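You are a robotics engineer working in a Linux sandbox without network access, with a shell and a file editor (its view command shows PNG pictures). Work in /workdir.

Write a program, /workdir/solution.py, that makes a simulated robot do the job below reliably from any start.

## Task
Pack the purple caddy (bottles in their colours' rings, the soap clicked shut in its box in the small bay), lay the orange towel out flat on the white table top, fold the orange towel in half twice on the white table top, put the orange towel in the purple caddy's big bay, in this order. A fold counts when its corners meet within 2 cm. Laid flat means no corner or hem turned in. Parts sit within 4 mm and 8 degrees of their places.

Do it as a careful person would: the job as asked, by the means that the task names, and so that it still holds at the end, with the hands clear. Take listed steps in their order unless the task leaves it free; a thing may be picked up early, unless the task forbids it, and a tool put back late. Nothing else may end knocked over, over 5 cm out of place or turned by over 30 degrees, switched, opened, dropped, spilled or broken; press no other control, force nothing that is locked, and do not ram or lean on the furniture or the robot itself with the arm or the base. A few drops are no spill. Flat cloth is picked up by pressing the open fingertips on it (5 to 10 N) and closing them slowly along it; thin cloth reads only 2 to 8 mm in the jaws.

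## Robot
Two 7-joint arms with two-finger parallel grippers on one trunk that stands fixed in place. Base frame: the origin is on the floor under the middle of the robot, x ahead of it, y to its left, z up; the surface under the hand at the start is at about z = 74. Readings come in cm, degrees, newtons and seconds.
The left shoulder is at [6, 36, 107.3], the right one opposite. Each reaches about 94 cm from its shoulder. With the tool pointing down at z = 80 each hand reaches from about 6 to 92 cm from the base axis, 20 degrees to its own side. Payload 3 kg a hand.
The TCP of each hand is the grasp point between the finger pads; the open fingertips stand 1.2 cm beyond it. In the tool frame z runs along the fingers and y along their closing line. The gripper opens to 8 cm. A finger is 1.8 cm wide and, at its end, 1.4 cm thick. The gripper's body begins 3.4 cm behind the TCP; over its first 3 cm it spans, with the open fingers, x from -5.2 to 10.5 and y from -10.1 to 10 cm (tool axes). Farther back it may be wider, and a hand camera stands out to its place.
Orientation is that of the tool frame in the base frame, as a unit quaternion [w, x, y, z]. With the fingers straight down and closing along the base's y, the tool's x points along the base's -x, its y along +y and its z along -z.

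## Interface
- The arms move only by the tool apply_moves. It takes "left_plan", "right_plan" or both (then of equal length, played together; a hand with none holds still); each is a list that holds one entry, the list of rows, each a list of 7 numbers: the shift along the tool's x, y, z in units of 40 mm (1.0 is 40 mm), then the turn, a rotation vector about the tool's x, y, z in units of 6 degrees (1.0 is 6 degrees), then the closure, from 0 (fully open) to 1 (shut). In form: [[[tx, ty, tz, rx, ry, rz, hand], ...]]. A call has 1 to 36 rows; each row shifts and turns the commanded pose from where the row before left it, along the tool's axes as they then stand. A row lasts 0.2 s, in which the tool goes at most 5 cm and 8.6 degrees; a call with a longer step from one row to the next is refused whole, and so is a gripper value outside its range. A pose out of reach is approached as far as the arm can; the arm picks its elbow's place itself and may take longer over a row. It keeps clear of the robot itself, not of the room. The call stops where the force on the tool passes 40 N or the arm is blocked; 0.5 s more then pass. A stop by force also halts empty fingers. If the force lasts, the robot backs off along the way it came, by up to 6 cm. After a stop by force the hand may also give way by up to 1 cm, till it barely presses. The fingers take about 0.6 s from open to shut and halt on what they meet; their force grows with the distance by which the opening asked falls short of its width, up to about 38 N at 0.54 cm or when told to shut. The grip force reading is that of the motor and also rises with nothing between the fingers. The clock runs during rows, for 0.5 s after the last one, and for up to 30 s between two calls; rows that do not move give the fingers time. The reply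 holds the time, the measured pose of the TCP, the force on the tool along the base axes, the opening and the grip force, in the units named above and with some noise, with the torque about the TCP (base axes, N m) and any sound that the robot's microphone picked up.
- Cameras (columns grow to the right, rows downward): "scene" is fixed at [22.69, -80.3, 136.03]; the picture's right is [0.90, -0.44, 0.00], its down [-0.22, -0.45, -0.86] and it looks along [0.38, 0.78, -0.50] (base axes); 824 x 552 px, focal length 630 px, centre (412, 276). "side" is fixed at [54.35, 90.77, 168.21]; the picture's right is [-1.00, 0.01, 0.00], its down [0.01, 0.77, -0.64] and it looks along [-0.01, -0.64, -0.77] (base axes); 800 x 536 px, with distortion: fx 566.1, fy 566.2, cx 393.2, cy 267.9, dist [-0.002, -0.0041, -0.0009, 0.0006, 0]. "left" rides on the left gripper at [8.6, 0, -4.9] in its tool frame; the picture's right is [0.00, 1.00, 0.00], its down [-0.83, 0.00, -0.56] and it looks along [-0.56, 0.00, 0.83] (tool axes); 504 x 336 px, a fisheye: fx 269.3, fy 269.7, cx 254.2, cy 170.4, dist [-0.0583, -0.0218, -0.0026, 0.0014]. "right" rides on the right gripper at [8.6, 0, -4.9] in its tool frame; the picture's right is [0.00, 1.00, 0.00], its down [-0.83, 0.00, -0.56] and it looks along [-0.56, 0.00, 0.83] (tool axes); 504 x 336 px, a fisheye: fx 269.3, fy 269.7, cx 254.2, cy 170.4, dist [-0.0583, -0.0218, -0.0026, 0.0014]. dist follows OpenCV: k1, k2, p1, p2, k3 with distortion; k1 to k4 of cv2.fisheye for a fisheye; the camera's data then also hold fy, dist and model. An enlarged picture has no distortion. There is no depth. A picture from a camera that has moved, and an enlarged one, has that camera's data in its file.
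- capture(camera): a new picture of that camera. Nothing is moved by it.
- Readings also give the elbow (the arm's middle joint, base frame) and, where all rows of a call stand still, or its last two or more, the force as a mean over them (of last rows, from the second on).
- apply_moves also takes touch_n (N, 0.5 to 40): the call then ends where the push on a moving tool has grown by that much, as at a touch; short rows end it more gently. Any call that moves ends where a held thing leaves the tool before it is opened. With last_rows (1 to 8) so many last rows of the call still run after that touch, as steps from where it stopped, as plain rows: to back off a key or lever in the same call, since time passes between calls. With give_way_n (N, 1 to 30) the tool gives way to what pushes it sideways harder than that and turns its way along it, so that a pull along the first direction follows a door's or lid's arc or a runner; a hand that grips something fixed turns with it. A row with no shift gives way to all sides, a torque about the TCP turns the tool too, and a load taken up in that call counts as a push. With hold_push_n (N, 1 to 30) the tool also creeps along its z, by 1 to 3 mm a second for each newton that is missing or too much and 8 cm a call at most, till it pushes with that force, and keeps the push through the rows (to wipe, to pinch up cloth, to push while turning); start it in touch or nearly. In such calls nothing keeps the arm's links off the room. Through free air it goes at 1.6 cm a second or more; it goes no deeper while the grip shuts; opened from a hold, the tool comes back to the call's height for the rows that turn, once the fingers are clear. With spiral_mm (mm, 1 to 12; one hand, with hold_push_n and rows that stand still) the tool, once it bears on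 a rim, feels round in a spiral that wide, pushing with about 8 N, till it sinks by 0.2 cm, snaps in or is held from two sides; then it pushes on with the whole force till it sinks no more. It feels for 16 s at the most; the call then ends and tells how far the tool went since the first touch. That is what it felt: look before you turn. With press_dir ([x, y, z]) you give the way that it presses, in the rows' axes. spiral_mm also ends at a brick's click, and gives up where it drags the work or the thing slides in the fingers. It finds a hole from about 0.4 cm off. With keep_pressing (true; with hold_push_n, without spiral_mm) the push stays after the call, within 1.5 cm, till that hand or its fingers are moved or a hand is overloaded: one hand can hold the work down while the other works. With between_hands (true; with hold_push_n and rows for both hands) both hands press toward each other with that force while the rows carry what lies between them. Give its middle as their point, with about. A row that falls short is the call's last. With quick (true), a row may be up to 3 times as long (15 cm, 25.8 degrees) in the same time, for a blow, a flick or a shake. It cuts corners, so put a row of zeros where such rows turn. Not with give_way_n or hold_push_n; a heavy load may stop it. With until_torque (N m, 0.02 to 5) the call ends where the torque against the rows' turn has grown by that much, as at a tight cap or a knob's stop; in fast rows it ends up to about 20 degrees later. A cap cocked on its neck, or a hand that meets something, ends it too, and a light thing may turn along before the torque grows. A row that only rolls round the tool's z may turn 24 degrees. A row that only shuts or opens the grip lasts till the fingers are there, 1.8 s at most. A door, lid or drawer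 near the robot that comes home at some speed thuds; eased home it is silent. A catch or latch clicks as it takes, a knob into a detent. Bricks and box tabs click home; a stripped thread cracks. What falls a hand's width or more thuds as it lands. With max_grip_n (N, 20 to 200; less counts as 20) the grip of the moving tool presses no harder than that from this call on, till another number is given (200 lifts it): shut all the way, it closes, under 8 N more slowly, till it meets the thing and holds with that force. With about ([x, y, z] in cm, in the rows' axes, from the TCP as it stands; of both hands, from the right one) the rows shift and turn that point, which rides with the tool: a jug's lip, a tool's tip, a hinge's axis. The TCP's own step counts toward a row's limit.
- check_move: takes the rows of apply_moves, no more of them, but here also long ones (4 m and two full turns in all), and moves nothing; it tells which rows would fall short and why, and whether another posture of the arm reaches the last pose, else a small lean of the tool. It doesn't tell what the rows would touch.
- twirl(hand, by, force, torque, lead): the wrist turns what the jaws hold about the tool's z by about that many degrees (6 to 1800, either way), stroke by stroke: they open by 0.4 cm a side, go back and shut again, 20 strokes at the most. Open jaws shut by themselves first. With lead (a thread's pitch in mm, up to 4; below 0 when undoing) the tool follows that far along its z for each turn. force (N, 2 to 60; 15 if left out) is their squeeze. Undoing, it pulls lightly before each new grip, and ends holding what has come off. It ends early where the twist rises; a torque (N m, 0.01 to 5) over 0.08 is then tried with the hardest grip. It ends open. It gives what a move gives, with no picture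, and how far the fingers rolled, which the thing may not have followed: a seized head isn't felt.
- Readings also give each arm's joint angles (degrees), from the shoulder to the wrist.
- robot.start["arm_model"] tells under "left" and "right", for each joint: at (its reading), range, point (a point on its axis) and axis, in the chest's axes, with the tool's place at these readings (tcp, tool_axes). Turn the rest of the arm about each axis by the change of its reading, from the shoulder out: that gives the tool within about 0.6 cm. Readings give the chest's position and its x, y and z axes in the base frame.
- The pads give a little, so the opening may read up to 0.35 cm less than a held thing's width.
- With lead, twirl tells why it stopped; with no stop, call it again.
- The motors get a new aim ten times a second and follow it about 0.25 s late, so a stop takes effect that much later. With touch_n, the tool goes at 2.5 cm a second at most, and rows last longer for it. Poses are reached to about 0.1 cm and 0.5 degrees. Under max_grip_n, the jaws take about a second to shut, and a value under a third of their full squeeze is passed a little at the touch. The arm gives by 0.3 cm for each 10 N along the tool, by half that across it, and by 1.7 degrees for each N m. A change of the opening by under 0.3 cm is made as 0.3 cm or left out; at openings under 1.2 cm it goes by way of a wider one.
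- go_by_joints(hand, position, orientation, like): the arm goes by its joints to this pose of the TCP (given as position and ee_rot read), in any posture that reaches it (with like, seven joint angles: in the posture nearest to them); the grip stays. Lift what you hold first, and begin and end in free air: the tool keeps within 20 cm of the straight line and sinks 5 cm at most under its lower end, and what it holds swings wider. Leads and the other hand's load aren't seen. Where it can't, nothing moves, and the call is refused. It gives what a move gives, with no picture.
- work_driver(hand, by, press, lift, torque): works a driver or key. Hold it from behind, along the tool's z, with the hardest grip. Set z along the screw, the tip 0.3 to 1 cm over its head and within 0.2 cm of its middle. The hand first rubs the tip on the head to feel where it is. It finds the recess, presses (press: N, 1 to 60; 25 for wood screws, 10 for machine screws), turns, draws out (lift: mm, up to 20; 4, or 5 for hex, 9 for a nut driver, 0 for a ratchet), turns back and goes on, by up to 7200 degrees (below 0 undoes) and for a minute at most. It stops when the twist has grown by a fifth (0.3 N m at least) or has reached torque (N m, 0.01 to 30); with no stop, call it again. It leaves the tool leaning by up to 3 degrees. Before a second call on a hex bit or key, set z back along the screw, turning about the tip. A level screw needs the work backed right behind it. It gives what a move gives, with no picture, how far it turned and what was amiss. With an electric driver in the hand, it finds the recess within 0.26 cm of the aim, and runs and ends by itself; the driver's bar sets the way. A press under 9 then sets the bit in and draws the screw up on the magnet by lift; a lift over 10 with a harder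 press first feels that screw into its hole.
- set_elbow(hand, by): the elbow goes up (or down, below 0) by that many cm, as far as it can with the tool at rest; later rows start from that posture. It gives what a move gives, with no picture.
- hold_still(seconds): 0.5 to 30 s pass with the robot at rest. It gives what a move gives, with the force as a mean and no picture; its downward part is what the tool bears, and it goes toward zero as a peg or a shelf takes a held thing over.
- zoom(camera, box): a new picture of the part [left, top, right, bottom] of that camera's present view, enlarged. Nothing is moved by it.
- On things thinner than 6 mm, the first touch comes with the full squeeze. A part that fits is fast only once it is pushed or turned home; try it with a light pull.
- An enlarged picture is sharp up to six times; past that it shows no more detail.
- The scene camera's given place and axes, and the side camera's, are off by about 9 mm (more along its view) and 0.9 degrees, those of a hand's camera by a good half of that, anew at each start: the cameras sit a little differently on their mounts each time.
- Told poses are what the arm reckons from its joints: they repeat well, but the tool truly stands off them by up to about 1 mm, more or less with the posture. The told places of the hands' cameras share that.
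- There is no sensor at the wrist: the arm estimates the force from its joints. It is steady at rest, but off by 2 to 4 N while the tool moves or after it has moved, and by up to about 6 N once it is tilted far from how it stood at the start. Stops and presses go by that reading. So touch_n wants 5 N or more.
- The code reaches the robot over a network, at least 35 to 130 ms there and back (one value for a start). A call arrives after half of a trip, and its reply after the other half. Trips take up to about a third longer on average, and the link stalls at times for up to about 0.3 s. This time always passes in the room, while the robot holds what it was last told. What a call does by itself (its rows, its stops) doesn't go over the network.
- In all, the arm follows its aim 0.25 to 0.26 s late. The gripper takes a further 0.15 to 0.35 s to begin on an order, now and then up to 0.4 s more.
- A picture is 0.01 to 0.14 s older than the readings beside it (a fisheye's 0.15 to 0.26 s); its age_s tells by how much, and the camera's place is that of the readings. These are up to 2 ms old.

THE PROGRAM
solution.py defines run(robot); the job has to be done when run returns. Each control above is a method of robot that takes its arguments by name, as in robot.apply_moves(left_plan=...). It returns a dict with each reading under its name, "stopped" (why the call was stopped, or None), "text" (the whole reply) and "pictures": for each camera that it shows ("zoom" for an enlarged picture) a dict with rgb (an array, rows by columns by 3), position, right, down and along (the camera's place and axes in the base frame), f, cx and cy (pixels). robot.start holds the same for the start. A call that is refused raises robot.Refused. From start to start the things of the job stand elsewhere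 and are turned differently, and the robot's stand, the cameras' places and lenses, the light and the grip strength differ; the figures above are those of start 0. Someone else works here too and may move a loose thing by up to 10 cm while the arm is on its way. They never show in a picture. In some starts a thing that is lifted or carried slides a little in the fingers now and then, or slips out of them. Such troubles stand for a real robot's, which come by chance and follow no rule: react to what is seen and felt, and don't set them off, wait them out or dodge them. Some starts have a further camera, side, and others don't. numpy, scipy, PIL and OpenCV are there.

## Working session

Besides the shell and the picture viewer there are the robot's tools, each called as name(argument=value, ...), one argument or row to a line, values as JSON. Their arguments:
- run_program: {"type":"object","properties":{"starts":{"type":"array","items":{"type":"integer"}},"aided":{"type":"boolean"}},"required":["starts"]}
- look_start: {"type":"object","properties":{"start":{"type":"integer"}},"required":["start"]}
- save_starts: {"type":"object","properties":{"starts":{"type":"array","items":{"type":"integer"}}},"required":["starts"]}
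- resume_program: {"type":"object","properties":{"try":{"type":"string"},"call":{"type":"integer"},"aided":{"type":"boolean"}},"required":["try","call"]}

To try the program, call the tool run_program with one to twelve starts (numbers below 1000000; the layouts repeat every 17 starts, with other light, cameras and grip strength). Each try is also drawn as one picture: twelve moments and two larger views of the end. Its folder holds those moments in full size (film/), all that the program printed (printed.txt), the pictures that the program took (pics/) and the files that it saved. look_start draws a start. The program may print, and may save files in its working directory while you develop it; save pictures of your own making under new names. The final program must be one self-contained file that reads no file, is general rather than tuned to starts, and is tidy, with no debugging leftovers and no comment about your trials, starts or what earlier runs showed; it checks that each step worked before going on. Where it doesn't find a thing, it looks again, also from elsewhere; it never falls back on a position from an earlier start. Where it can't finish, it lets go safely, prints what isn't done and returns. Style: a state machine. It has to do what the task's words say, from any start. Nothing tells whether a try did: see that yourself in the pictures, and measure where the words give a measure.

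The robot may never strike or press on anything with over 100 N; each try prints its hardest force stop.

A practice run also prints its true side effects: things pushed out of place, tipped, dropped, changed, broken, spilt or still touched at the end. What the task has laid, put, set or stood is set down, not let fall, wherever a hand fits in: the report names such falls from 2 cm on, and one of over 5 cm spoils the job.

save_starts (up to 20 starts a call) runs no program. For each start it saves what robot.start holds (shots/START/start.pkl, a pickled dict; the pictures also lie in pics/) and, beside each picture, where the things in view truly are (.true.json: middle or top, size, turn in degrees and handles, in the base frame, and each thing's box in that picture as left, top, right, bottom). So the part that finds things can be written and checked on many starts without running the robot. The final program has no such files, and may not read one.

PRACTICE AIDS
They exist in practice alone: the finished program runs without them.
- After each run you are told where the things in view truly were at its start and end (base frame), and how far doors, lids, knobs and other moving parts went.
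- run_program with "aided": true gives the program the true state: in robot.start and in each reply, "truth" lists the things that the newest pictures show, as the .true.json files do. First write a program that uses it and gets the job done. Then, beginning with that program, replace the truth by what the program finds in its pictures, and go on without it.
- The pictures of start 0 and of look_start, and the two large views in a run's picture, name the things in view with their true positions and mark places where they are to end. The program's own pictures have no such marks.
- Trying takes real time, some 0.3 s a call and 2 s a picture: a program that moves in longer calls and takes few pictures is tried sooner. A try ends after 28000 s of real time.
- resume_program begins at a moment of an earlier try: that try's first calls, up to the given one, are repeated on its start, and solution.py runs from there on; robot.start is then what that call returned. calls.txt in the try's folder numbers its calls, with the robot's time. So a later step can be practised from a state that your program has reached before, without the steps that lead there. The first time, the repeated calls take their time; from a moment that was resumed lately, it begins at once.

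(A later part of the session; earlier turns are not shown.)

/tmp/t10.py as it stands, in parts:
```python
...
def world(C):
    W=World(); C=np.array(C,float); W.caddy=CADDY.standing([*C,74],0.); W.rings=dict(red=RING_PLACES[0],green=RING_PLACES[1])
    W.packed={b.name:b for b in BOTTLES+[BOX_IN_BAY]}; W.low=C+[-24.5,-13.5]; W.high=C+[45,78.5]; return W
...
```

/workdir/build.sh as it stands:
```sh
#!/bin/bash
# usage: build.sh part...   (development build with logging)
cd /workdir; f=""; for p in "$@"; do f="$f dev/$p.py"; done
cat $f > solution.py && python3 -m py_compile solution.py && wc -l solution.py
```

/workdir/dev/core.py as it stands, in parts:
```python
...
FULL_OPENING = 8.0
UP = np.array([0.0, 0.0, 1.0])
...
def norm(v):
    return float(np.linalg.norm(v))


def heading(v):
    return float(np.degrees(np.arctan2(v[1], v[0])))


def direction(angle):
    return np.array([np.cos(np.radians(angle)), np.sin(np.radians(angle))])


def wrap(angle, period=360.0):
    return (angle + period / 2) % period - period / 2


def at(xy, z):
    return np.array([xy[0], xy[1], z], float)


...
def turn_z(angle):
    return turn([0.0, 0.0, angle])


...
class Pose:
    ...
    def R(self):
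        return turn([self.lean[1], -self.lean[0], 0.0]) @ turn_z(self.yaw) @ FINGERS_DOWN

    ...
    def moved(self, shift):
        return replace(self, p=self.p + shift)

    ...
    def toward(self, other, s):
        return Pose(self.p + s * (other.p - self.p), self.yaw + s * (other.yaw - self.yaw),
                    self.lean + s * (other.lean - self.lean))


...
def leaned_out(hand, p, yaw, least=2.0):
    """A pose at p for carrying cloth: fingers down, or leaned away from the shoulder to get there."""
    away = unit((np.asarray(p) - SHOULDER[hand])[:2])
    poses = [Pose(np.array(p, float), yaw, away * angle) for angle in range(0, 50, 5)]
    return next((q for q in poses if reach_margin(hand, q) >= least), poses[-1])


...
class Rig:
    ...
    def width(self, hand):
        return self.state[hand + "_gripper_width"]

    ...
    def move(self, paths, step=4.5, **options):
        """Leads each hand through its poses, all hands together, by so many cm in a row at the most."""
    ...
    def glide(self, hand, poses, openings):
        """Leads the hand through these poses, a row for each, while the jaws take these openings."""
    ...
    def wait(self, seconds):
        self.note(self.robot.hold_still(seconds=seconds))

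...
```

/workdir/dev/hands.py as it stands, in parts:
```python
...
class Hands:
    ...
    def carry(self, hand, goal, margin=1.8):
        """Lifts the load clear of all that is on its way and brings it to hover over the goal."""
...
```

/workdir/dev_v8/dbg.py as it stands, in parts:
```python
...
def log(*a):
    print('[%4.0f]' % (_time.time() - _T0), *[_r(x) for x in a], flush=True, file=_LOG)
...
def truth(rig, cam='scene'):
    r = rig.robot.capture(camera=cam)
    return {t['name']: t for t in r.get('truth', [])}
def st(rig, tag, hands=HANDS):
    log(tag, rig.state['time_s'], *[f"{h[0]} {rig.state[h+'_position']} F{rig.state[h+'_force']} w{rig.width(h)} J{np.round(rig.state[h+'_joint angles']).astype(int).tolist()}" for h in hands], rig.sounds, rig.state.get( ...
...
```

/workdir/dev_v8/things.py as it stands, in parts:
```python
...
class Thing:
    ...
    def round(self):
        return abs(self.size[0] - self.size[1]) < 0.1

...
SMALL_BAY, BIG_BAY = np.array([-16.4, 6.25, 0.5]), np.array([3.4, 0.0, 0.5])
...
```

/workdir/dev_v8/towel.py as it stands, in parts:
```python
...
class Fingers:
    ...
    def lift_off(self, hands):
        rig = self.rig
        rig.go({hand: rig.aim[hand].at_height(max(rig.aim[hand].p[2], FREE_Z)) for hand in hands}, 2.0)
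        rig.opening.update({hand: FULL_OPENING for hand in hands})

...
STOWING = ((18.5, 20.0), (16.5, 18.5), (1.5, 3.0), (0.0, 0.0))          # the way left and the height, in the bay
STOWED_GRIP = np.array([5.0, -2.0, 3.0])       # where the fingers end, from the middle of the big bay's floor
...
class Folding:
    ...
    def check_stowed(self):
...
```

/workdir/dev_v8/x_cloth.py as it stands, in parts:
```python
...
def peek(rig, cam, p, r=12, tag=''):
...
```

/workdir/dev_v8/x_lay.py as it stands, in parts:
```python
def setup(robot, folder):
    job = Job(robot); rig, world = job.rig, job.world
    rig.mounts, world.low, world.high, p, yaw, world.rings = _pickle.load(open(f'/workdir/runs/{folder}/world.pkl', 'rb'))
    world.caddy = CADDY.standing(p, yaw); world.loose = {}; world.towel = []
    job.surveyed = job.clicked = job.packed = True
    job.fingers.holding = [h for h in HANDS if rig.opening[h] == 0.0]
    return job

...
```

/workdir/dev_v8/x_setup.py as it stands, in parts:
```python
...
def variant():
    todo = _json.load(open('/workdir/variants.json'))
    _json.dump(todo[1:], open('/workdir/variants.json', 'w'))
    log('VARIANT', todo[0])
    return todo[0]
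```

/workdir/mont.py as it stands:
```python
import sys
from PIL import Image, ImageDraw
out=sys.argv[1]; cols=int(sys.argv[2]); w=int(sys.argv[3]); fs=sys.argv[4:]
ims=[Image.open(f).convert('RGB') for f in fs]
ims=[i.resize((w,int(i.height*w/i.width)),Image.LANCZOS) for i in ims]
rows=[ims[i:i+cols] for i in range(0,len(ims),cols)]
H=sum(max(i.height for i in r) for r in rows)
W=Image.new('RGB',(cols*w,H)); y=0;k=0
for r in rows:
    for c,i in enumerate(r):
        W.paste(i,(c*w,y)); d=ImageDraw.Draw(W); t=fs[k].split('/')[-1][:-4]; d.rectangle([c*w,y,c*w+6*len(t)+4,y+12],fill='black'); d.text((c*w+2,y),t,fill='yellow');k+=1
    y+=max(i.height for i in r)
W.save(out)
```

```bash
cd /workdir; cat > dev/x_bay.py <<'E'

def spread(t):
    return max(norm((a - b)[:2]) for a in t for b in t)

def run(robot):
    V = variant()
    job = setup(robot, V['world']); rig, f, fo, hand = job.rig, job.fingers, job.folding, 'right'
    f.holding = [hand]; rig.opening[hand] = 0.0; rig.opening['left'] = 8.0
    caddy = job.world.caddy; way = direction(wrap(caddy.yaw, 180.0)); bay = caddy.place(BIG_BAY)
    place = bay + turn_z(heading(way)) @ np.array(V.get('grip', STOWED_GRIP))
    goal = replace(leaned_out(hand, place + at(3.5 * way, 0.0), heading(way) + 90.0, 1.0), p=place)
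    path = [goal.moved(at(-s[0] * way, s[1])) for s in V.get('path', STOWING)]
    path = [replace(p, lean=p.lean + (s[2] * way if len(s) > 2 else 0)) for p, s in zip(path, V.get('path', STOWING))]
    def see(tag):
        if V.get('see'): peek(rig, bay + [0, 0, 7], tag, 24.)
    see('hang')
    if V.get('see'):
        f.carry([{hand: path[0]}], 1.5); see('p0')
        for a, b in zip(path[:-2], path[1:-1]):
            n = max(1, round(norm(a.p - b.p) / 5))
            for k in range(1, n + 1): f.carry([{hand: a.toward(b, k / n)}], 1.5); see('way')
    else:
        f.carry([{hand: pose} for pose in path[:-1]], V.get('step', 1.5))
    rig.move({hand: path[-1]}, 0.4, touch_n=6.0); see('down')
    st(rig, 'in the bay', [hand])
    if V.get('tug'):
        rig.move({hand: rig.aim[hand].moved(at(V['tug'] * way, 0.0))}, 0.5); see('tug')
    sp = np.linspace(0.0, V.get('open', FULL_OPENING) - rig.width(hand), 11)[1:]
    rig.glide(hand, [rig.aim[hand].moved(-goal.R[:, 1] * more * V.get('shift', 0.5) + UP * more * V.get('rise', 0.0)) for more in sp], rig.width(hand) + sp)
    see('open')
    f.holding = []
    if V.get('sweep'):
        rig.move({hand: rig.aim[hand].moved(at(V['sweep'][0] * way, V['sweep'][1]))}, 0.4); see('swept')
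    f.lift_off([hand])
    rig.wait(2.0)
    peek(rig, bay + [0, 0, 2], 'end', 20.)
    fo.check_stowed()
    r = truth(rig)['orange towel']; t = np.array(r['own_corners']); o = t[np.argsort(t[:, 2])]
    log('RESULT', V, spread(t), r['top_z'], o[1:] - o[0], o[0] - bay)
E
cat > variants.json <<'E'
[{"world":"128_start1005","see":1}]
E
./build.sh core view things plan world hands survey packing cloth towel dbg job x_setup x_bay
```

```text
2640 solution.py
```

resume_program(
  try="128_start1005",
  call=471,
  aided=true,
)

```text
start 1005: the program ran to its end; ended at 996 s after 36 calls; force stops 0; side effects: none; picture: runs/133_start1005/film.png
truly, at the start (base frame, cm): soap box middle [51.4, 34.9, 75.8], turned -12.0 degrees; soap bar middle [73.1, 25.6, 75.7], turned -133.0 degrees; shampoo bottle middle [43.6, 25.5, 79.5], turned 110.0 degrees; rinse bottle middle [31.4, 27.0, 79.5], turned 14.0 degrees; soap box lid middle [62.8, 23.7, 75.3], turned -96.0 degrees; orange towel middle [56.9, 0.7, 76.5], its own corners [[52.0, 12.7, 74.8], [57.7, 1.5, 74.3], [64.4, -11.9, 74.3], [52.9, 8.1, 78.4]], 23% lying open; white table top top [63.5, -2.5, 74.0], turned -90.0 degrees; purple caddy's big bay top [56.4, -35.0, 74.5], turned -90.0 degrees; bath caddy middle [53.0, -35.0, 76.9], turned -90.0 degrees; floor fan vanes middle [63.8, 66.9, 99.0], turned to 0.0 degrees (shut 0.0, open 180.0)
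truly, at the end (base frame, cm): soap box middle [36.6, -28.8, 76.3], turned -89.0 degrees; soap bar middle [36.6, -28.5, 77.4], turned -89.0 degrees; shampoo bottle middle [36.6, -36.8, 80.0], turned 17.0 degrees; rinse bottle middle [36.6, -43.0, 80.0], turned -23.0 degrees; soap box lid middle [36.6, -28.8, 79.0], turned -89.0 degrees; orange towel middle [56.1, -35.3, 75.8], its own corners [[66.2, -41.0, 75.6], [66.6, -40.8, 76.3], [65.1, -41.3, 74.8], [66.2, -40.7, 75.0]], 25% lying open; white table top top [63.5, -2.5, 74.0], turned -90.0 degrees; purple caddy's big bay top [56.4, -35.0, 74.5], turned -90.0 degrees; floor fan vanes middle [63.8, 66.9, 99.0], turned to 0.0 degrees (shut 0.0, open 180.0); bath caddy middle [53.0, -35.0, 76.9], turned -90.0 degrees
truly, parts that move: floor fan vanes turns from 0 (shut) to 180 (open) degrees: 0 at the start, 0 to 0 on the way, 0 at the end
```

```bash
cd /workdir; cut -c1-230 runs/133_start1005/log.txt; python3 mont.py /tmp/m.png 4 420 runs/133_start1005/z*.png
```

```text
[ 967] VARIANT {'world': '128_start1005', 'see': 1}
[ 970] hang [31.99, 45.16, 117.98] [[43.9, -40.7, 107.2], [43.5, -40.4, 109.2], [44.1, -40.5, 104.1], [44.2, -40.2, 105.8]]
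[ 979] p0 [31.98, 45.15, 117.98] [[43.9, -40.6, 99.2], [43.5, -40.3, 101.3], [44.1, -40.4, 96.1], [44.2, -40.1, 97.8]]
[ 985] way [31.97, 45.16, 117.98] [[45.9, -40.6, 97.7], [45.5, -40.3, 99.8], [46.1, -40.5, 94.6], [46.2, -40.2, 96.3]]
[ 991] way [31.96, 45.16, 117.99] [[49.7, -40.6, 93.9], [49.2, -40.3, 95.9], [49.9, -40.4, 90.8], [49.9, -40.1, 92.5]]
[ 997] way [31.98, 45.16, 117.98] [[53.5, -40.6, 90.0], [53.0, -40.3, 92.0], [53.7, -40.4, 86.9], [53.7, -40.1, 88.6]]
[1004] way [31.98, 45.16, 117.99] [[57.2, -40.6, 86.1], [56.8, -40.3, 88.2], [57.4, -40.4, 83.0], [57.5, -40.1, 84.7]]
[1011] way [31.98, 45.16, 117.98] [[61.0, -40.6, 82.2], [60.6, -40.3, 84.3], [61.2, -40.5, 79.1], [61.3, -40.1, 80.8]]
[1021] down [31.98, 45.16, 117.98] [[62.5, -40.5, 79.7], [62.0, -40.2, 81.8], [62.7, -40.4, 76.5], [62.8, -40.1, 78.3]]
[1021] in the bay 976.0 r [61.38, -36.92, 77.94] F[0.7, -0.5, 2.0] w1.3 J[15, 32, -14, 124, 18, 25, -103]  stopped in row 9 (right hand): the force on the tool changed by as much as was asked; the 
[1030] open [31.99, 45.16, 117.98] [[66.1, -41.0, 75.7], [66.4, -40.8, 76.6], [65.0, -41.4, 75.0], [66.0, -40.7, 75.0]]
[1036] end [31.99, 45.16, 117.98] [[66.2, -41.0, 75.6], [66.6, -40.8, 76.3], [65.1, -41.3, 74.8], [66.2, -40.7, 75.0]]
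[1043]   cloth 1 share 0.24 whole True sides [21.1, 13.86, 21.77, 13.99] gaps [0.33, 0.7, 0.68, 0.6] corners [[46.35, -43.68], [67.28, -41.03], [65.83, -27.25], [44.22, -29.85]] TRUE [0.25, 78.4, [[66.2, -41.0, 75.6], [66.6, -40.8
[1043]    stowed [[-11.48, -8.24], [8.53, 6.81]] [20.0, 15.05] 0.24
[1043]    TRUE stowed [[66.2, -41.0, 75.6], [66.6, -40.8, 76.3], [65.1, -41.3, 74.8], [66.2, -40.7, 75.0]] 0.25 78.4
[1044] RESULT {'world': '128_start1005', 'see': 1} 1.58 78.4 [[1.1, 0.6, 0.2], [1.1, 0.3, 0.8], [1.5, 0.5, 1.5]] [8.8, -6.4, 0.3]
```

View /tmp/m.png

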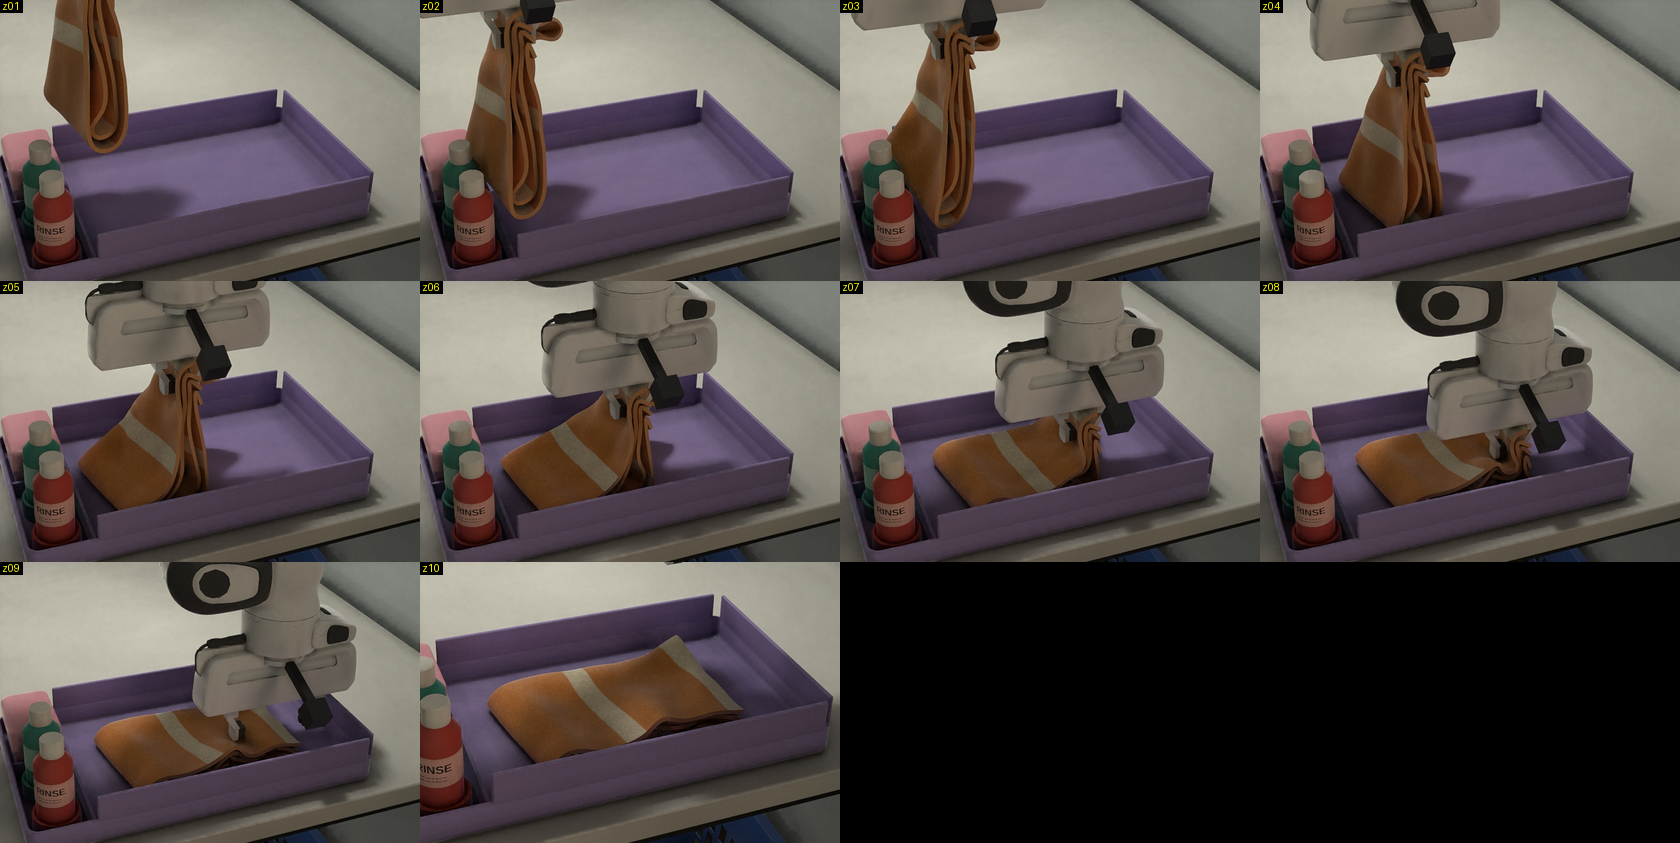

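```bash
cd /workdir; cat > variants.json <<'E'
[{"world":"128_start1005"},
 {"world":"128_start1005","grip":[6.5,-2,3],"path":[[20,20],[18,18.5],[3.0,3.0],[0,0.4]],"open":7.3},
 {"world":"128_start1005","grip":[6.5,-2,3],"path":[[20,20.5],[17,18.5],[1.5,3.0],[0,0]],"open":7.3},
 {"world":"128_start1005","grip":[5,-2,3.6],"path":[[18.5,19.4],[16.5,17.9],[2.5,2.4],[0,0]]}]
E
```

```text
(no output)
```

resume_program(
  try="128_start1005",
  call=471,
  aided=true,
)

```text
start 1005: the program ran to its end; ended at 990 s after 13 calls; force stops 0; side effects: none; picture: runs/134_start1005/film.png
truly, at the start (base frame, cm): soap box middle [51.4, 34.9, 75.8], turned -12.0 degrees; soap bar middle [73.1, 25.6, 75.7], turned -133.0 degrees; shampoo bottle middle [43.6, 25.5, 79.5], turned 110.0 degrees; rinse bottle middle [31.4, 27.0, 79.5], turned 14.0 degrees; soap box lid middle [62.8, 23.7, 75.3], turned -96.0 degrees; orange towel middle [56.9, 0.7, 76.5], its own corners [[52.0, 12.7, 74.8], [57.7, 1.5, 74.3], [64.4, -11.9, 74.3], [52.9, 8.1, 78.4]], 23% lying open; white table top top [63.5, -2.5, 74.0], turned -90.0 degrees; purple caddy's big bay top [56.4, -35.0, 74.5], turned -90.0 degrees; bath caddy middle [53.0, -35.0, 76.9], turned -90.0 degrees; floor fan vanes middle [63.8, 66.9, 99.0], turned to 0.0 degrees (shut 0.0, open 180.0)
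truly, at the end (base frame, cm): soap box middle [36.6, -28.8, 76.3], turned -89.0 degrees; shampoo bottle middle [36.6, -36.8, 80.0], turned 17.0 degrees; rinse bottle middle [36.6, -43.0, 80.0], turned -23.0 degrees; soap box lid middle [36.6, -28.8, 79.0], turned -89.0 degrees; orange towel middle [55.9, -35.3, 75.7], its own corners [[67.0, -40.7, 75.9], [67.0, -40.7, 76.8], [67.2, -40.4, 74.8], [67.2, -40.4, 75.4]], 26% lying open; white table top top [63.5, -2.5, 74.0], turned -90.0 degrees; purple caddy's big bay top [56.4, -35.0, 74.5], turned -90.0 degrees; floor fan vanes middle [63.8, 66.9, 99.0], turned to 0.0 degrees (shut 0.0, open 180.0); bath caddy middle [53.0, -35.0, 76.9], turned -90.0 degrees
truly, parts that move: floor fan vanes turns from 0 (shut) to 180 (open) degrees: 0 at the start, 0 to 0 on the way, 0 at the end
```

resume_program(
  try="128_start1005",
  call=471,
  aided=true,
)

```text
start 1005: the program ran to its end; ended at 990 s after 13 calls; force stops 0; side effects: none; picture: runs/135_start1005/film.png
truly, at the start (base frame, cm): soap box middle [51.4, 34.9, 75.8], turned -12.0 degrees; soap bar middle [73.1, 25.6, 75.7], turned -133.0 degrees; shampoo bottle middle [43.6, 25.5, 79.5], turned 110.0 degrees; rinse bottle middle [31.4, 27.0, 79.5], turned 14.0 degrees; soap box lid middle [62.8, 23.7, 75.3], turned -96.0 degrees; orange towel middle [56.9, 0.7, 76.5], its own corners [[52.0, 12.7, 74.8], [57.7, 1.5, 74.3], [64.4, -11.9, 74.3], [52.9, 8.1, 78.4]], 23% lying open; white table top top [63.5, -2.5, 74.0], turned -90.0 degrees; purple caddy's big bay top [56.4, -35.0, 74.5], turned -90.0 degrees; bath caddy middle [53.0, -35.0, 76.9], turned -90.0 degrees; floor fan vanes middle [63.8, 66.9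, 99.0], turned to 0.0 degrees (shut 0.0, open 180.0)
truly, at the end (base frame, cm): soap box middle [36.6, -28.8, 76.3], turned -89.0 degrees; shampoo bottle middle [36.6, -36.8, 80.0], turned 17.0 degrees; rinse bottle middle [36.6, -43.0, 80.0], turned -23.0 degrees; soap box lid middle [36.6, -28.8, 79.0], turned -89.0 degrees; orange towel middle [57.4, -35.3, 75.7], its own corners [[68.8, -40.7, 75.8], [68.5, -40.8, 76.7], [68.4, -40.4, 74.8], [69.1, -40.1, 75.3]], 27% lying open; white table top top [63.5, -2.5, 74.0], turned -90.0 degrees; purple caddy's big bay top [56.4, -35.0, 74.5], turned -90.0 degrees; floor fan vanes middle [63.8, 66.9, 99.0], turned to 0.0 degrees (shut 0.0, open 180.0); bath caddy middle [53.0, -35.0, 76.9], turned -90.0 degrees
truly, parts that move: floor fan vanes turns from 0 (shut) to 180 (open) degrees: 0 at the start, 0 to 0 on the way, 0 at the end
```

resume_program(
  try="128_start1005",
  call=471,
  aided=true,
)

```text
start 1005: the program ran to its end; ended at 990 s after 13 calls; force stops 0; side effects: none; picture: runs/136_start1005/film.png
truly, at the start (base frame, cm): soap box middle [51.4, 34.9, 75.8], turned -12.0 degrees; soap bar middle [73.1, 25.6, 75.7], turned -133.0 degrees; shampoo bottle middle [43.6, 25.5, 79.5], turned 110.0 degrees; rinse bottle middle [31.4, 27.0, 79.5], turned 14.0 degrees; soap box lid middle [62.8, 23.7, 75.3], turned -96.0 degrees; orange towel middle [56.9, 0.7, 76.5], its own corners [[52.0, 12.7, 74.8], [57.7, 1.5, 74.3], [64.4, -11.9, 74.3], [52.9, 8.1, 78.4]], 23% lying open; white table top top [63.5, -2.5, 74.0], turned -90.0 degrees; purple caddy's big bay top [56.4, -35.0, 74.5], turned -90.0 degrees; bath caddy middle [53.0, -35.0, 76.9], turned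 -90.0 degrees; floor fan vanes middle [63.8, 66.9, 99.0], turned to 0.0 degrees (shut 0.0, open 180.0)
truly, at the end (base frame, cm): soap box middle [36.6, -28.8, 76.3], turned -89.0 degrees; shampoo bottle middle [36.6, -36.8, 80.0], turned 17.0 degrees; rinse bottle middle [36.6, -43.0, 80.0], turned -23.0 degrees; soap box lid middle [36.6, -28.8, 79.0], turned -89.0 degrees; orange towel middle [58.3, -35.4, 76.1], its own corners [[68.2, -40.8, 75.7], [68.3, -40.9, 76.9], [67.5, -40.7, 74.8], [68.3, -40.3, 75.1]], 24% lying open; white table top top [63.5, -2.5, 74.0], turned -90.0 degrees; purple caddy's big bay top [56.4, -35.0, 74.5], turned -90.0 degrees; floor fan vanes middle [63.8, 66.9, 99.0], turned to 0.0 degrees (shut 0.0, open 180.0); bath caddy middle [53.0, -35.0, 76.9], turned -90.0 degrees
truly, parts that move: floor fan vanes turns from 0 (shut) to 180 (open) degrees: 0 at the start, 0 to 0 on the way, 0 at the end
```

resume_program(
  try="128_start1005",
  call=471,
  aided=true,
)

```text
start 1005: the program ran to its end; ended at 989 s after 13 calls; force stops 0; side effects: none; picture: runs/137_start1005/film.png
truly, at the start (base frame, cm): soap box middle [51.4, 34.9, 75.8], turned -12.0 degrees; soap bar middle [73.1, 25.6, 75.7], turned -133.0 degrees; shampoo bottle middle [43.6, 25.5, 79.5], turned 110.0 degrees; rinse bottle middle [31.4, 27.0, 79.5], turned 14.0 degrees; soap box lid middle [62.8, 23.7, 75.3], turned -96.0 degrees; orange towel middle [56.9, 0.7, 76.5], its own corners [[52.0, 12.7, 74.8], [57.7, 1.5, 74.3], [64.4, -11.9, 74.3], [52.9, 8.1, 78.4]], 23% lying open; white table top top [63.5, -2.5, 74.0], turned -90.0 degrees; purple caddy's big bay top [56.4, -35.0, 74.5], turned -90.0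 degrees; bath caddy middle [53.0, -35.0, 76.9], turned -90.0 degrees; floor fan vanes middle [63.8, 66.9, 99.0], turned to 0.0 degrees (shut 0.0, open 180.0)
truly, at the end (base frame, cm): soap box middle [36.6, -28.8, 76.3], turned -89.0 degrees; shampoo bottle middle [36.6, -36.8, 80.0], turned 17.0 degrees; rinse bottle middle [36.6, -43.0, 80.0], turned -23.0 degrees; soap box lid middle [36.6, -28.8, 79.0], turned -89.0 degrees; orange towel middle [56.1, -35.4, 75.7], its own corners [[67.2, -40.7, 75.8], [67.2, -40.7, 76.7], [67.4, -40.2, 74.8], [67.6, -40.2, 75.4]], 27% lying open; white table top top [63.5, -2.5, 74.0], turned -90.0 degrees; purple caddy's big bay top [56.4, -35.0, 74.5], turned -90.0 degrees; floor fan vanes middle [63.8, 66.9, 99.0], turned to 0.0 degrees (shut 0.0, open 180.0); bath caddy middle [53.0, -35.0, 76.9], turned -90.0 degrees
truly, parts that move: floor fan vanes turns from 0 (shut) to 180 (open) degrees: 0 at the start, 0 to 0 on the way, 0 at the end
```

```bash
cd /workdir; grep -ah "RESULT\|in the bay\|  cloth" runs/13[4-7]_start1005/log.txt | sed 's/ corners.*//' | cut -c1-260; for r in 134 135 136 137; do cp runs/${r}_start1005/z01.png /tmp/e$r.png; done; python3 mont.py /tmp/m.png 2 700 /tmp/e13[4-7].png
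```

```text
[  30] in the bay 969.9 r [61.49, -36.92, 77.75] F[1.4, -2.7, -0.5] w1.33 J[15, 32, -14, 124, 18, 25, -104]  None
[  49]   cloth 1 share 0.25 whole True sides [22.26, 13.98, 22.25, 13.95] gaps [0.42, 0.44, 0.26, 0.56]
[  50] RESULT {'world': '128_start1005'} 0.36 78.2 [[0.0, 0.0, 0.6], [-0.2, -0.3, 1.1], [-0.2, -0.3, 2.0]] [10.9, -5.5, 0.3]
[  21] in the bay 970.1 r [62.86, -36.96, 78.01] F[0.9, -3.6, -2.3] w1.3 J[15, 33, -15, 122, 18, 27, -103]  None
[  37]   cloth 1 share 0.25 whole True sides [22.83, 14.03, 22.65, 13.82] gaps [0.47, 0.63, 0.44, 0.52]
[  38] RESULT {'world': '128_start1005', 'grip': [6.5, -2, 3], 'path': [[20, 20], [18, 18.5], [3.0, 3.0], [0, 0.4]], 'open': 7.3} 0.92 78.3 [[0.7, 0.3, 0.5], [0.4, -0.3, 1.0], [0.1, -0.4, 1.9]] [12.1, -5.5, 0.3]
[  29] in the bay 969.9 r [62.85, -37.0, 77.67] F[0.9, -3.0, -1.5] w1.33 J[15, 34, -14, 122, 18, 26, -103]  None
[  47]   cloth 1 share 0.23 whole True sides [20.44, 14.0, 21.31, 13.92] gaps [0.33, 0.52, 0.59, 0.52]
[  48] RESULT {'world': '128_start1005', 'grip': [6.5, -2, 3], 'path': [[20, 20.5], [17, 18.5], [1.5, 3.0], [0, 0]], 'open': 7.3} 0.89 78.6 [[0.8, 0.4, 0.3], [0.7, -0.1, 0.9], [0.8, -0.2, 2.1]] [11.2, -5.8, 0.3]
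[  25] in the bay 969.8 r [61.43, -36.94, 78.12] F[1.4, -2.3, -1.7] w1.33 J[15, 32, -15, 125, 18, 25, -103]  None
[  43]   cloth 1 share 0.25 whole True sides [22.53, 14.05, 22.43, 13.83] gaps [0.41, 0.52, 0.34, 0.53]
[  44] RESULT {'world': '128_start1005', 'grip': [5, -2, 3.6], 'path': [[18.5, 19.4], [16.5, 17.9], [2.5, 2.4], [0, 0]]} 0.64 78.2 [[0.2, 0.0, 0.6], [-0.2, -0.5, 1.0], [-0.2, -0.5, 1.9]] [11.1, -5.3, 0.3]
```

View /tmp/m.png

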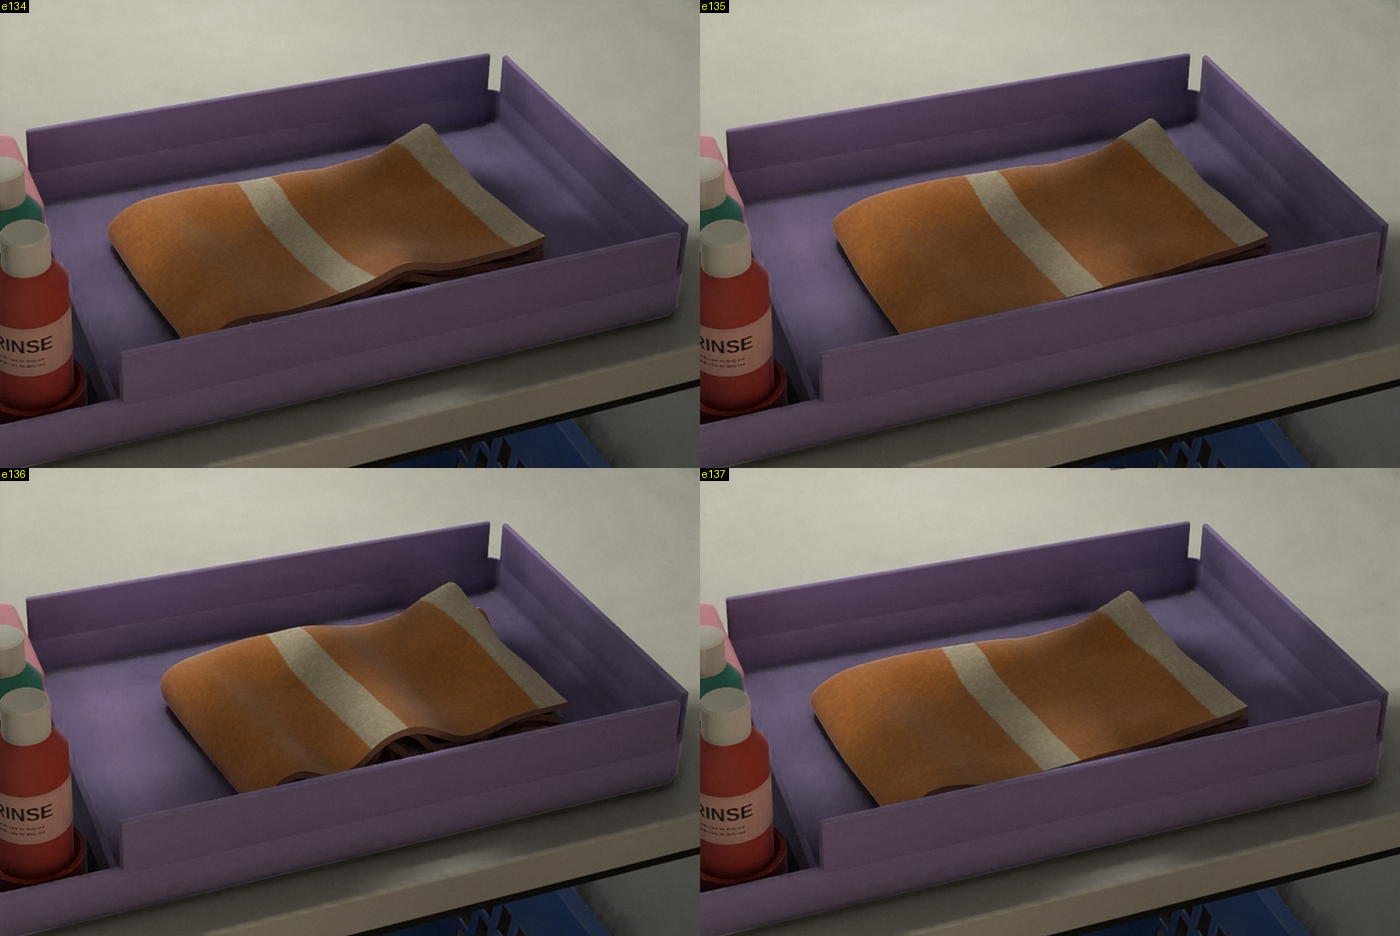

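```bash
cd /workdir; cat > variants.json <<'E'
[{"world":"128_start1005","grip":[6.5,-2,3.4],"path":[[20,19.6],[18,18.1],[3.5,2.6],[0,0]],"open":7.3},
 {"world":"128_start1005","grip":[6.5,-2,3.5],"path":[[20,19.5],[18.5,18.0],[4.5,2.3],[0,0]],"open":7.3},
 {"world":"128_start1005","grip":[6.5,-2,3.5],"path":[[20,19.5],[18.5,17.5],[3.5,2.0],[0,0]],"open":7.3}]
E
```

```text
(no output)
```

resume_program(
  try="128_start1005",
  call=471,
  aided=true,
)

```text
start 1005: the program ran to its end; ended at 990 s after 13 calls; force stops 0; side effects: none; picture: runs/138_start1005/film.png
truly, at the start (base frame, cm): soap box middle [51.4, 34.9, 75.8], turned -12.0 degrees; soap bar middle [73.1, 25.6, 75.7], turned -133.0 degrees; shampoo bottle middle [43.6, 25.5, 79.5], turned 110.0 degrees; rinse bottle middle [31.4, 27.0, 79.5], turned 14.0 degrees; soap box lid middle [62.8, 23.7, 75.3], turned -96.0 degrees; orange towel middle [56.9, 0.7, 76.5], its own corners [[52.0, 12.7, 74.8], [57.7, 1.5, 74.3], [64.4, -11.9, 74.3], [52.9, 8.1, 78.4]], 23% lying open; white table top top [63.5, -2.5, 74.0], turned -90.0 degrees; purple caddy's big bay top [56.4, -35.0, 74.5], turned -90.0 degrees; bath caddy middle [53.0, -35.0, 76.9], turned -90.0 degrees; floor fan vanes middle [63.8, 66.9, 99.0], turned to 0.0 degrees (shut 0.0, open 180.0)
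truly, at the end (base frame, cm): soap box middle [36.6, -28.8, 76.3], turned -89.0 degrees; shampoo bottle middle [36.6, -36.8, 80.0], turned 17.0 degrees; rinse bottle middle [36.6, -43.0, 80.0], turned -23.0 degrees; soap box lid middle [36.6, -28.8, 79.0], turned -89.0 degrees; orange towel middle [57.4, -35.4, 75.7], its own corners [[68.9, -40.6, 75.8], [68.6, -40.8, 76.6], [68.2, -40.4, 74.8], [69.2, -39.9, 75.2]], 27% lying open; white table top top [63.5, -2.5, 74.0], turned -90.0 degrees; purple caddy's big bay top [56.4, -35.0, 74.5], turned -90.0 degrees; floor fan vanes middle [63.8, 66.9, 99.0], turned to 0.0 degrees (shut 0.0, open 180.0); bath caddy middle [53.0, -35.0, 76.9], turned -90.0 degrees
truly, parts that move: floor fan vanes turns from 0 (shut) to 180 (open) degrees: 0 at the start, 0 to 0 on the way, 0 at the end
```

resume_program(
  try="128_start1005",
  call=471,
  aided=true,
)

```text
start 1005: the program ran to its end; ended at 991 s after 13 calls; force stops 0; side effects: none; picture: runs/139_start1005/film.png
truly, at the start (base frame, cm): soap box middle [51.4, 34.9, 75.8], turned -12.0 degrees; soap bar middle [73.1, 25.6, 75.7], turned -133.0 degrees; shampoo bottle middle [43.6, 25.5, 79.5], turned 110.0 degrees; rinse bottle middle [31.4, 27.0, 79.5], turned 14.0 degrees; soap box lid middle [62.8, 23.7, 75.3], turned -96.0 degrees; orange towel middle [56.9, 0.7, 76.5], its own corners [[52.0, 12.7, 74.8], [57.7, 1.5, 74.3], [64.4, -11.9, 74.3], [52.9, 8.1, 78.4]], 23% lying open; white table top top [63.5, -2.5, 74.0], turned -90.0 degrees; purple caddy's big bay top [56.4, -35.0, 74.5], turned -90.0 degrees; bath caddy middle [53.0, -35.0, 76.9], turned -90.0 degrees; floor fan vanes middle [63.8, 66.9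, 99.0], turned to 0.0 degrees (shut 0.0, open 180.0)
truly, at the end (base frame, cm): soap box middle [36.6, -28.8, 76.3], turned -89.0 degrees; shampoo bottle middle [36.6, -36.8, 80.0], turned 17.0 degrees; rinse bottle middle [36.6, -43.0, 80.0], turned -23.0 degrees; soap box lid middle [36.6, -28.8, 79.0], turned -89.0 degrees; orange towel middle [57.4, -35.3, 75.7], its own corners [[69.0, -40.6, 75.8], [68.5, -40.8, 76.6], [68.0, -40.4, 74.8], [69.3, -39.9, 75.2]], 27% lying open; white table top top [63.5, -2.5, 74.0], turned -90.0 degrees; purple caddy's big bay top [56.4, -35.0, 74.5], turned -90.0 degrees; floor fan vanes middle [63.8, 66.9, 99.0], turned to 0.0 degrees (shut 0.0, open 180.0); bath caddy middle [53.0, -35.0, 76.9], turned -90.0 degrees
truly, parts that move: floor fan vanes turns from 0 (shut) to 180 (open) degrees: 0 at the start, 0 to 0 on the way, 0 at the end
```

resume_program(
  try="128_start1005",
  call=471,
  aided=true,
)

```text
start 1005: the program ran to its end; ended at 990 s after 13 calls; force stops 0; side effects: none; picture: runs/140_start1005/film.png
truly, at the start (base frame, cm): soap box middle [51.4, 34.9, 75.8], turned -12.0 degrees; soap bar middle [73.1, 25.6, 75.7], turned -133.0 degrees; shampoo bottle middle [43.6, 25.5, 79.5], turned 110.0 degrees; rinse bottle middle [31.4, 27.0, 79.5], turned 14.0 degrees; soap box lid middle [62.8, 23.7, 75.3], turned -96.0 degrees; orange towel middle [56.9, 0.7, 76.5], its own corners [[52.0, 12.7, 74.8], [57.7, 1.5, 74.3], [64.4, -11.9, 74.3], [52.9, 8.1, 78.4]], 23% lying open; white table top top [63.5, -2.5, 74.0], turned -90.0 degrees; purple caddy's big bay top [56.4, -35.0, 74.5], turned -90.0 degrees; bath caddy middle [53.0, -35.0, 76.9], turned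 -90.0 degrees; floor fan vanes middle [63.8, 66.9, 99.0], turned to 0.0 degrees (shut 0.0, open 180.0)
truly, at the end (base frame, cm): soap box middle [36.6, -28.8, 76.3], turned -89.0 degrees; shampoo bottle middle [36.6, -36.8, 80.0], turned 17.0 degrees; rinse bottle middle [36.6, -43.0, 80.0], turned -23.0 degrees; soap box lid middle [36.6, -28.8, 79.0], turned -89.0 degrees; orange towel middle [57.5, -35.4, 75.7], its own corners [[69.1, -40.6, 75.8], [68.6, -40.8, 76.6], [68.1, -40.4, 74.8], [69.4, -39.9, 75.2]], 27% lying open; white table top top [63.5, -2.5, 74.0], turned -90.0 degrees; purple caddy's big bay top [56.4, -35.0, 74.5], turned -90.0 degrees; floor fan vanes middle [63.8, 66.9, 99.0], turned to 0.0 degrees (shut 0.0, open 180.0); bath caddy middle [53.0, -35.0, 76.9], turned -90.0 degrees
truly, parts that move: floor fan vanes turns from 0 (shut) to 180 (open) degrees: 0 at the start, 0 to 0 on the way, 0 at the end
```

```bash
cd /workdir; grep -ah "RESULT\|in the bay\|  cloth" runs/1{38,39,40}_start1005/log.txt | sed 's/ corners.*//' | cut -c1-260; for r in 138 139 140; do cp runs/${r}_start1005/z01.png /tmp/e$r.png; done; python3 mont.py /tmp/m.png 3 520 /tmp/e1{38,39,40}.png
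```

```text
[  26] in the bay 970.4 r [62.94, -36.94, 78.03] F[1.7, -2.7, -3.3] w1.3 J[15, 34, -15, 121, 18, 27, -103]  None
[  44]   cloth 1 share 0.25 whole True sides [22.81, 14.07, 22.66, 13.81] gaps [0.43, 0.6, 0.52, 0.52]
[  46] RESULT {'world': '128_start1005', 'grip': [6.5, -2, 3.4], 'path': [[20, 19.6], [18, 18.1], [3.5, 2.6], [0, 0]], 'open': 7.3} 1.12 78.2 [[1.0, 0.5, 0.4], [0.7, -0.2, 1.0], [0.4, -0.4, 1.8]] [11.9, -5.5, 0.3]
[  28] in the bay 970.7 r [62.84, -36.95, 77.98] F[2.0, -2.0, -1.3] w1.3 J[15, 33, -14, 122, 18, 27, -103]  None
[  44]   cloth 1 share 0.25 whole True sides [22.9, 14.05, 22.63, 13.7] gaps [0.36, 0.61, 0.5, 0.61]
[  45] RESULT {'world': '128_start1005', 'grip': [6.5, -2, 3.5], 'path': [[20, 19.5], [18.5, 18.0], [4.5, 2.3], [0, 0]], 'open': 7.3} 1.39 78.3 [[1.3, 0.5, 0.4], [1.0, -0.2, 1.0], [0.5, -0.4, 1.8]] [11.7, -5.5, 0.3]
[  22] in the bay 970.3 r [62.95, -36.96, 78.13] F[1.8, -3.3, -2.8] w1.3 J[15, 33, -15, 121, 18, 27, -103]  None
[  37]   cloth 1 share 0.25 whole True sides [23.01, 14.02, 22.71, 13.72] gaps [0.36, 0.67, 0.55, 0.6]
[  38] RESULT {'world': '128_start1005', 'grip': [6.5, -2, 3.5], 'path': [[20, 19.5], [18.5, 17.5], [3.5, 2.0], [0, 0]], 'open': 7.3} 1.39 78.3 [[1.3, 0.5, 0.4], [1.0, -0.2, 1.0], [0.5, -0.4, 1.8]] [11.8, -5.5, 0.3]
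```

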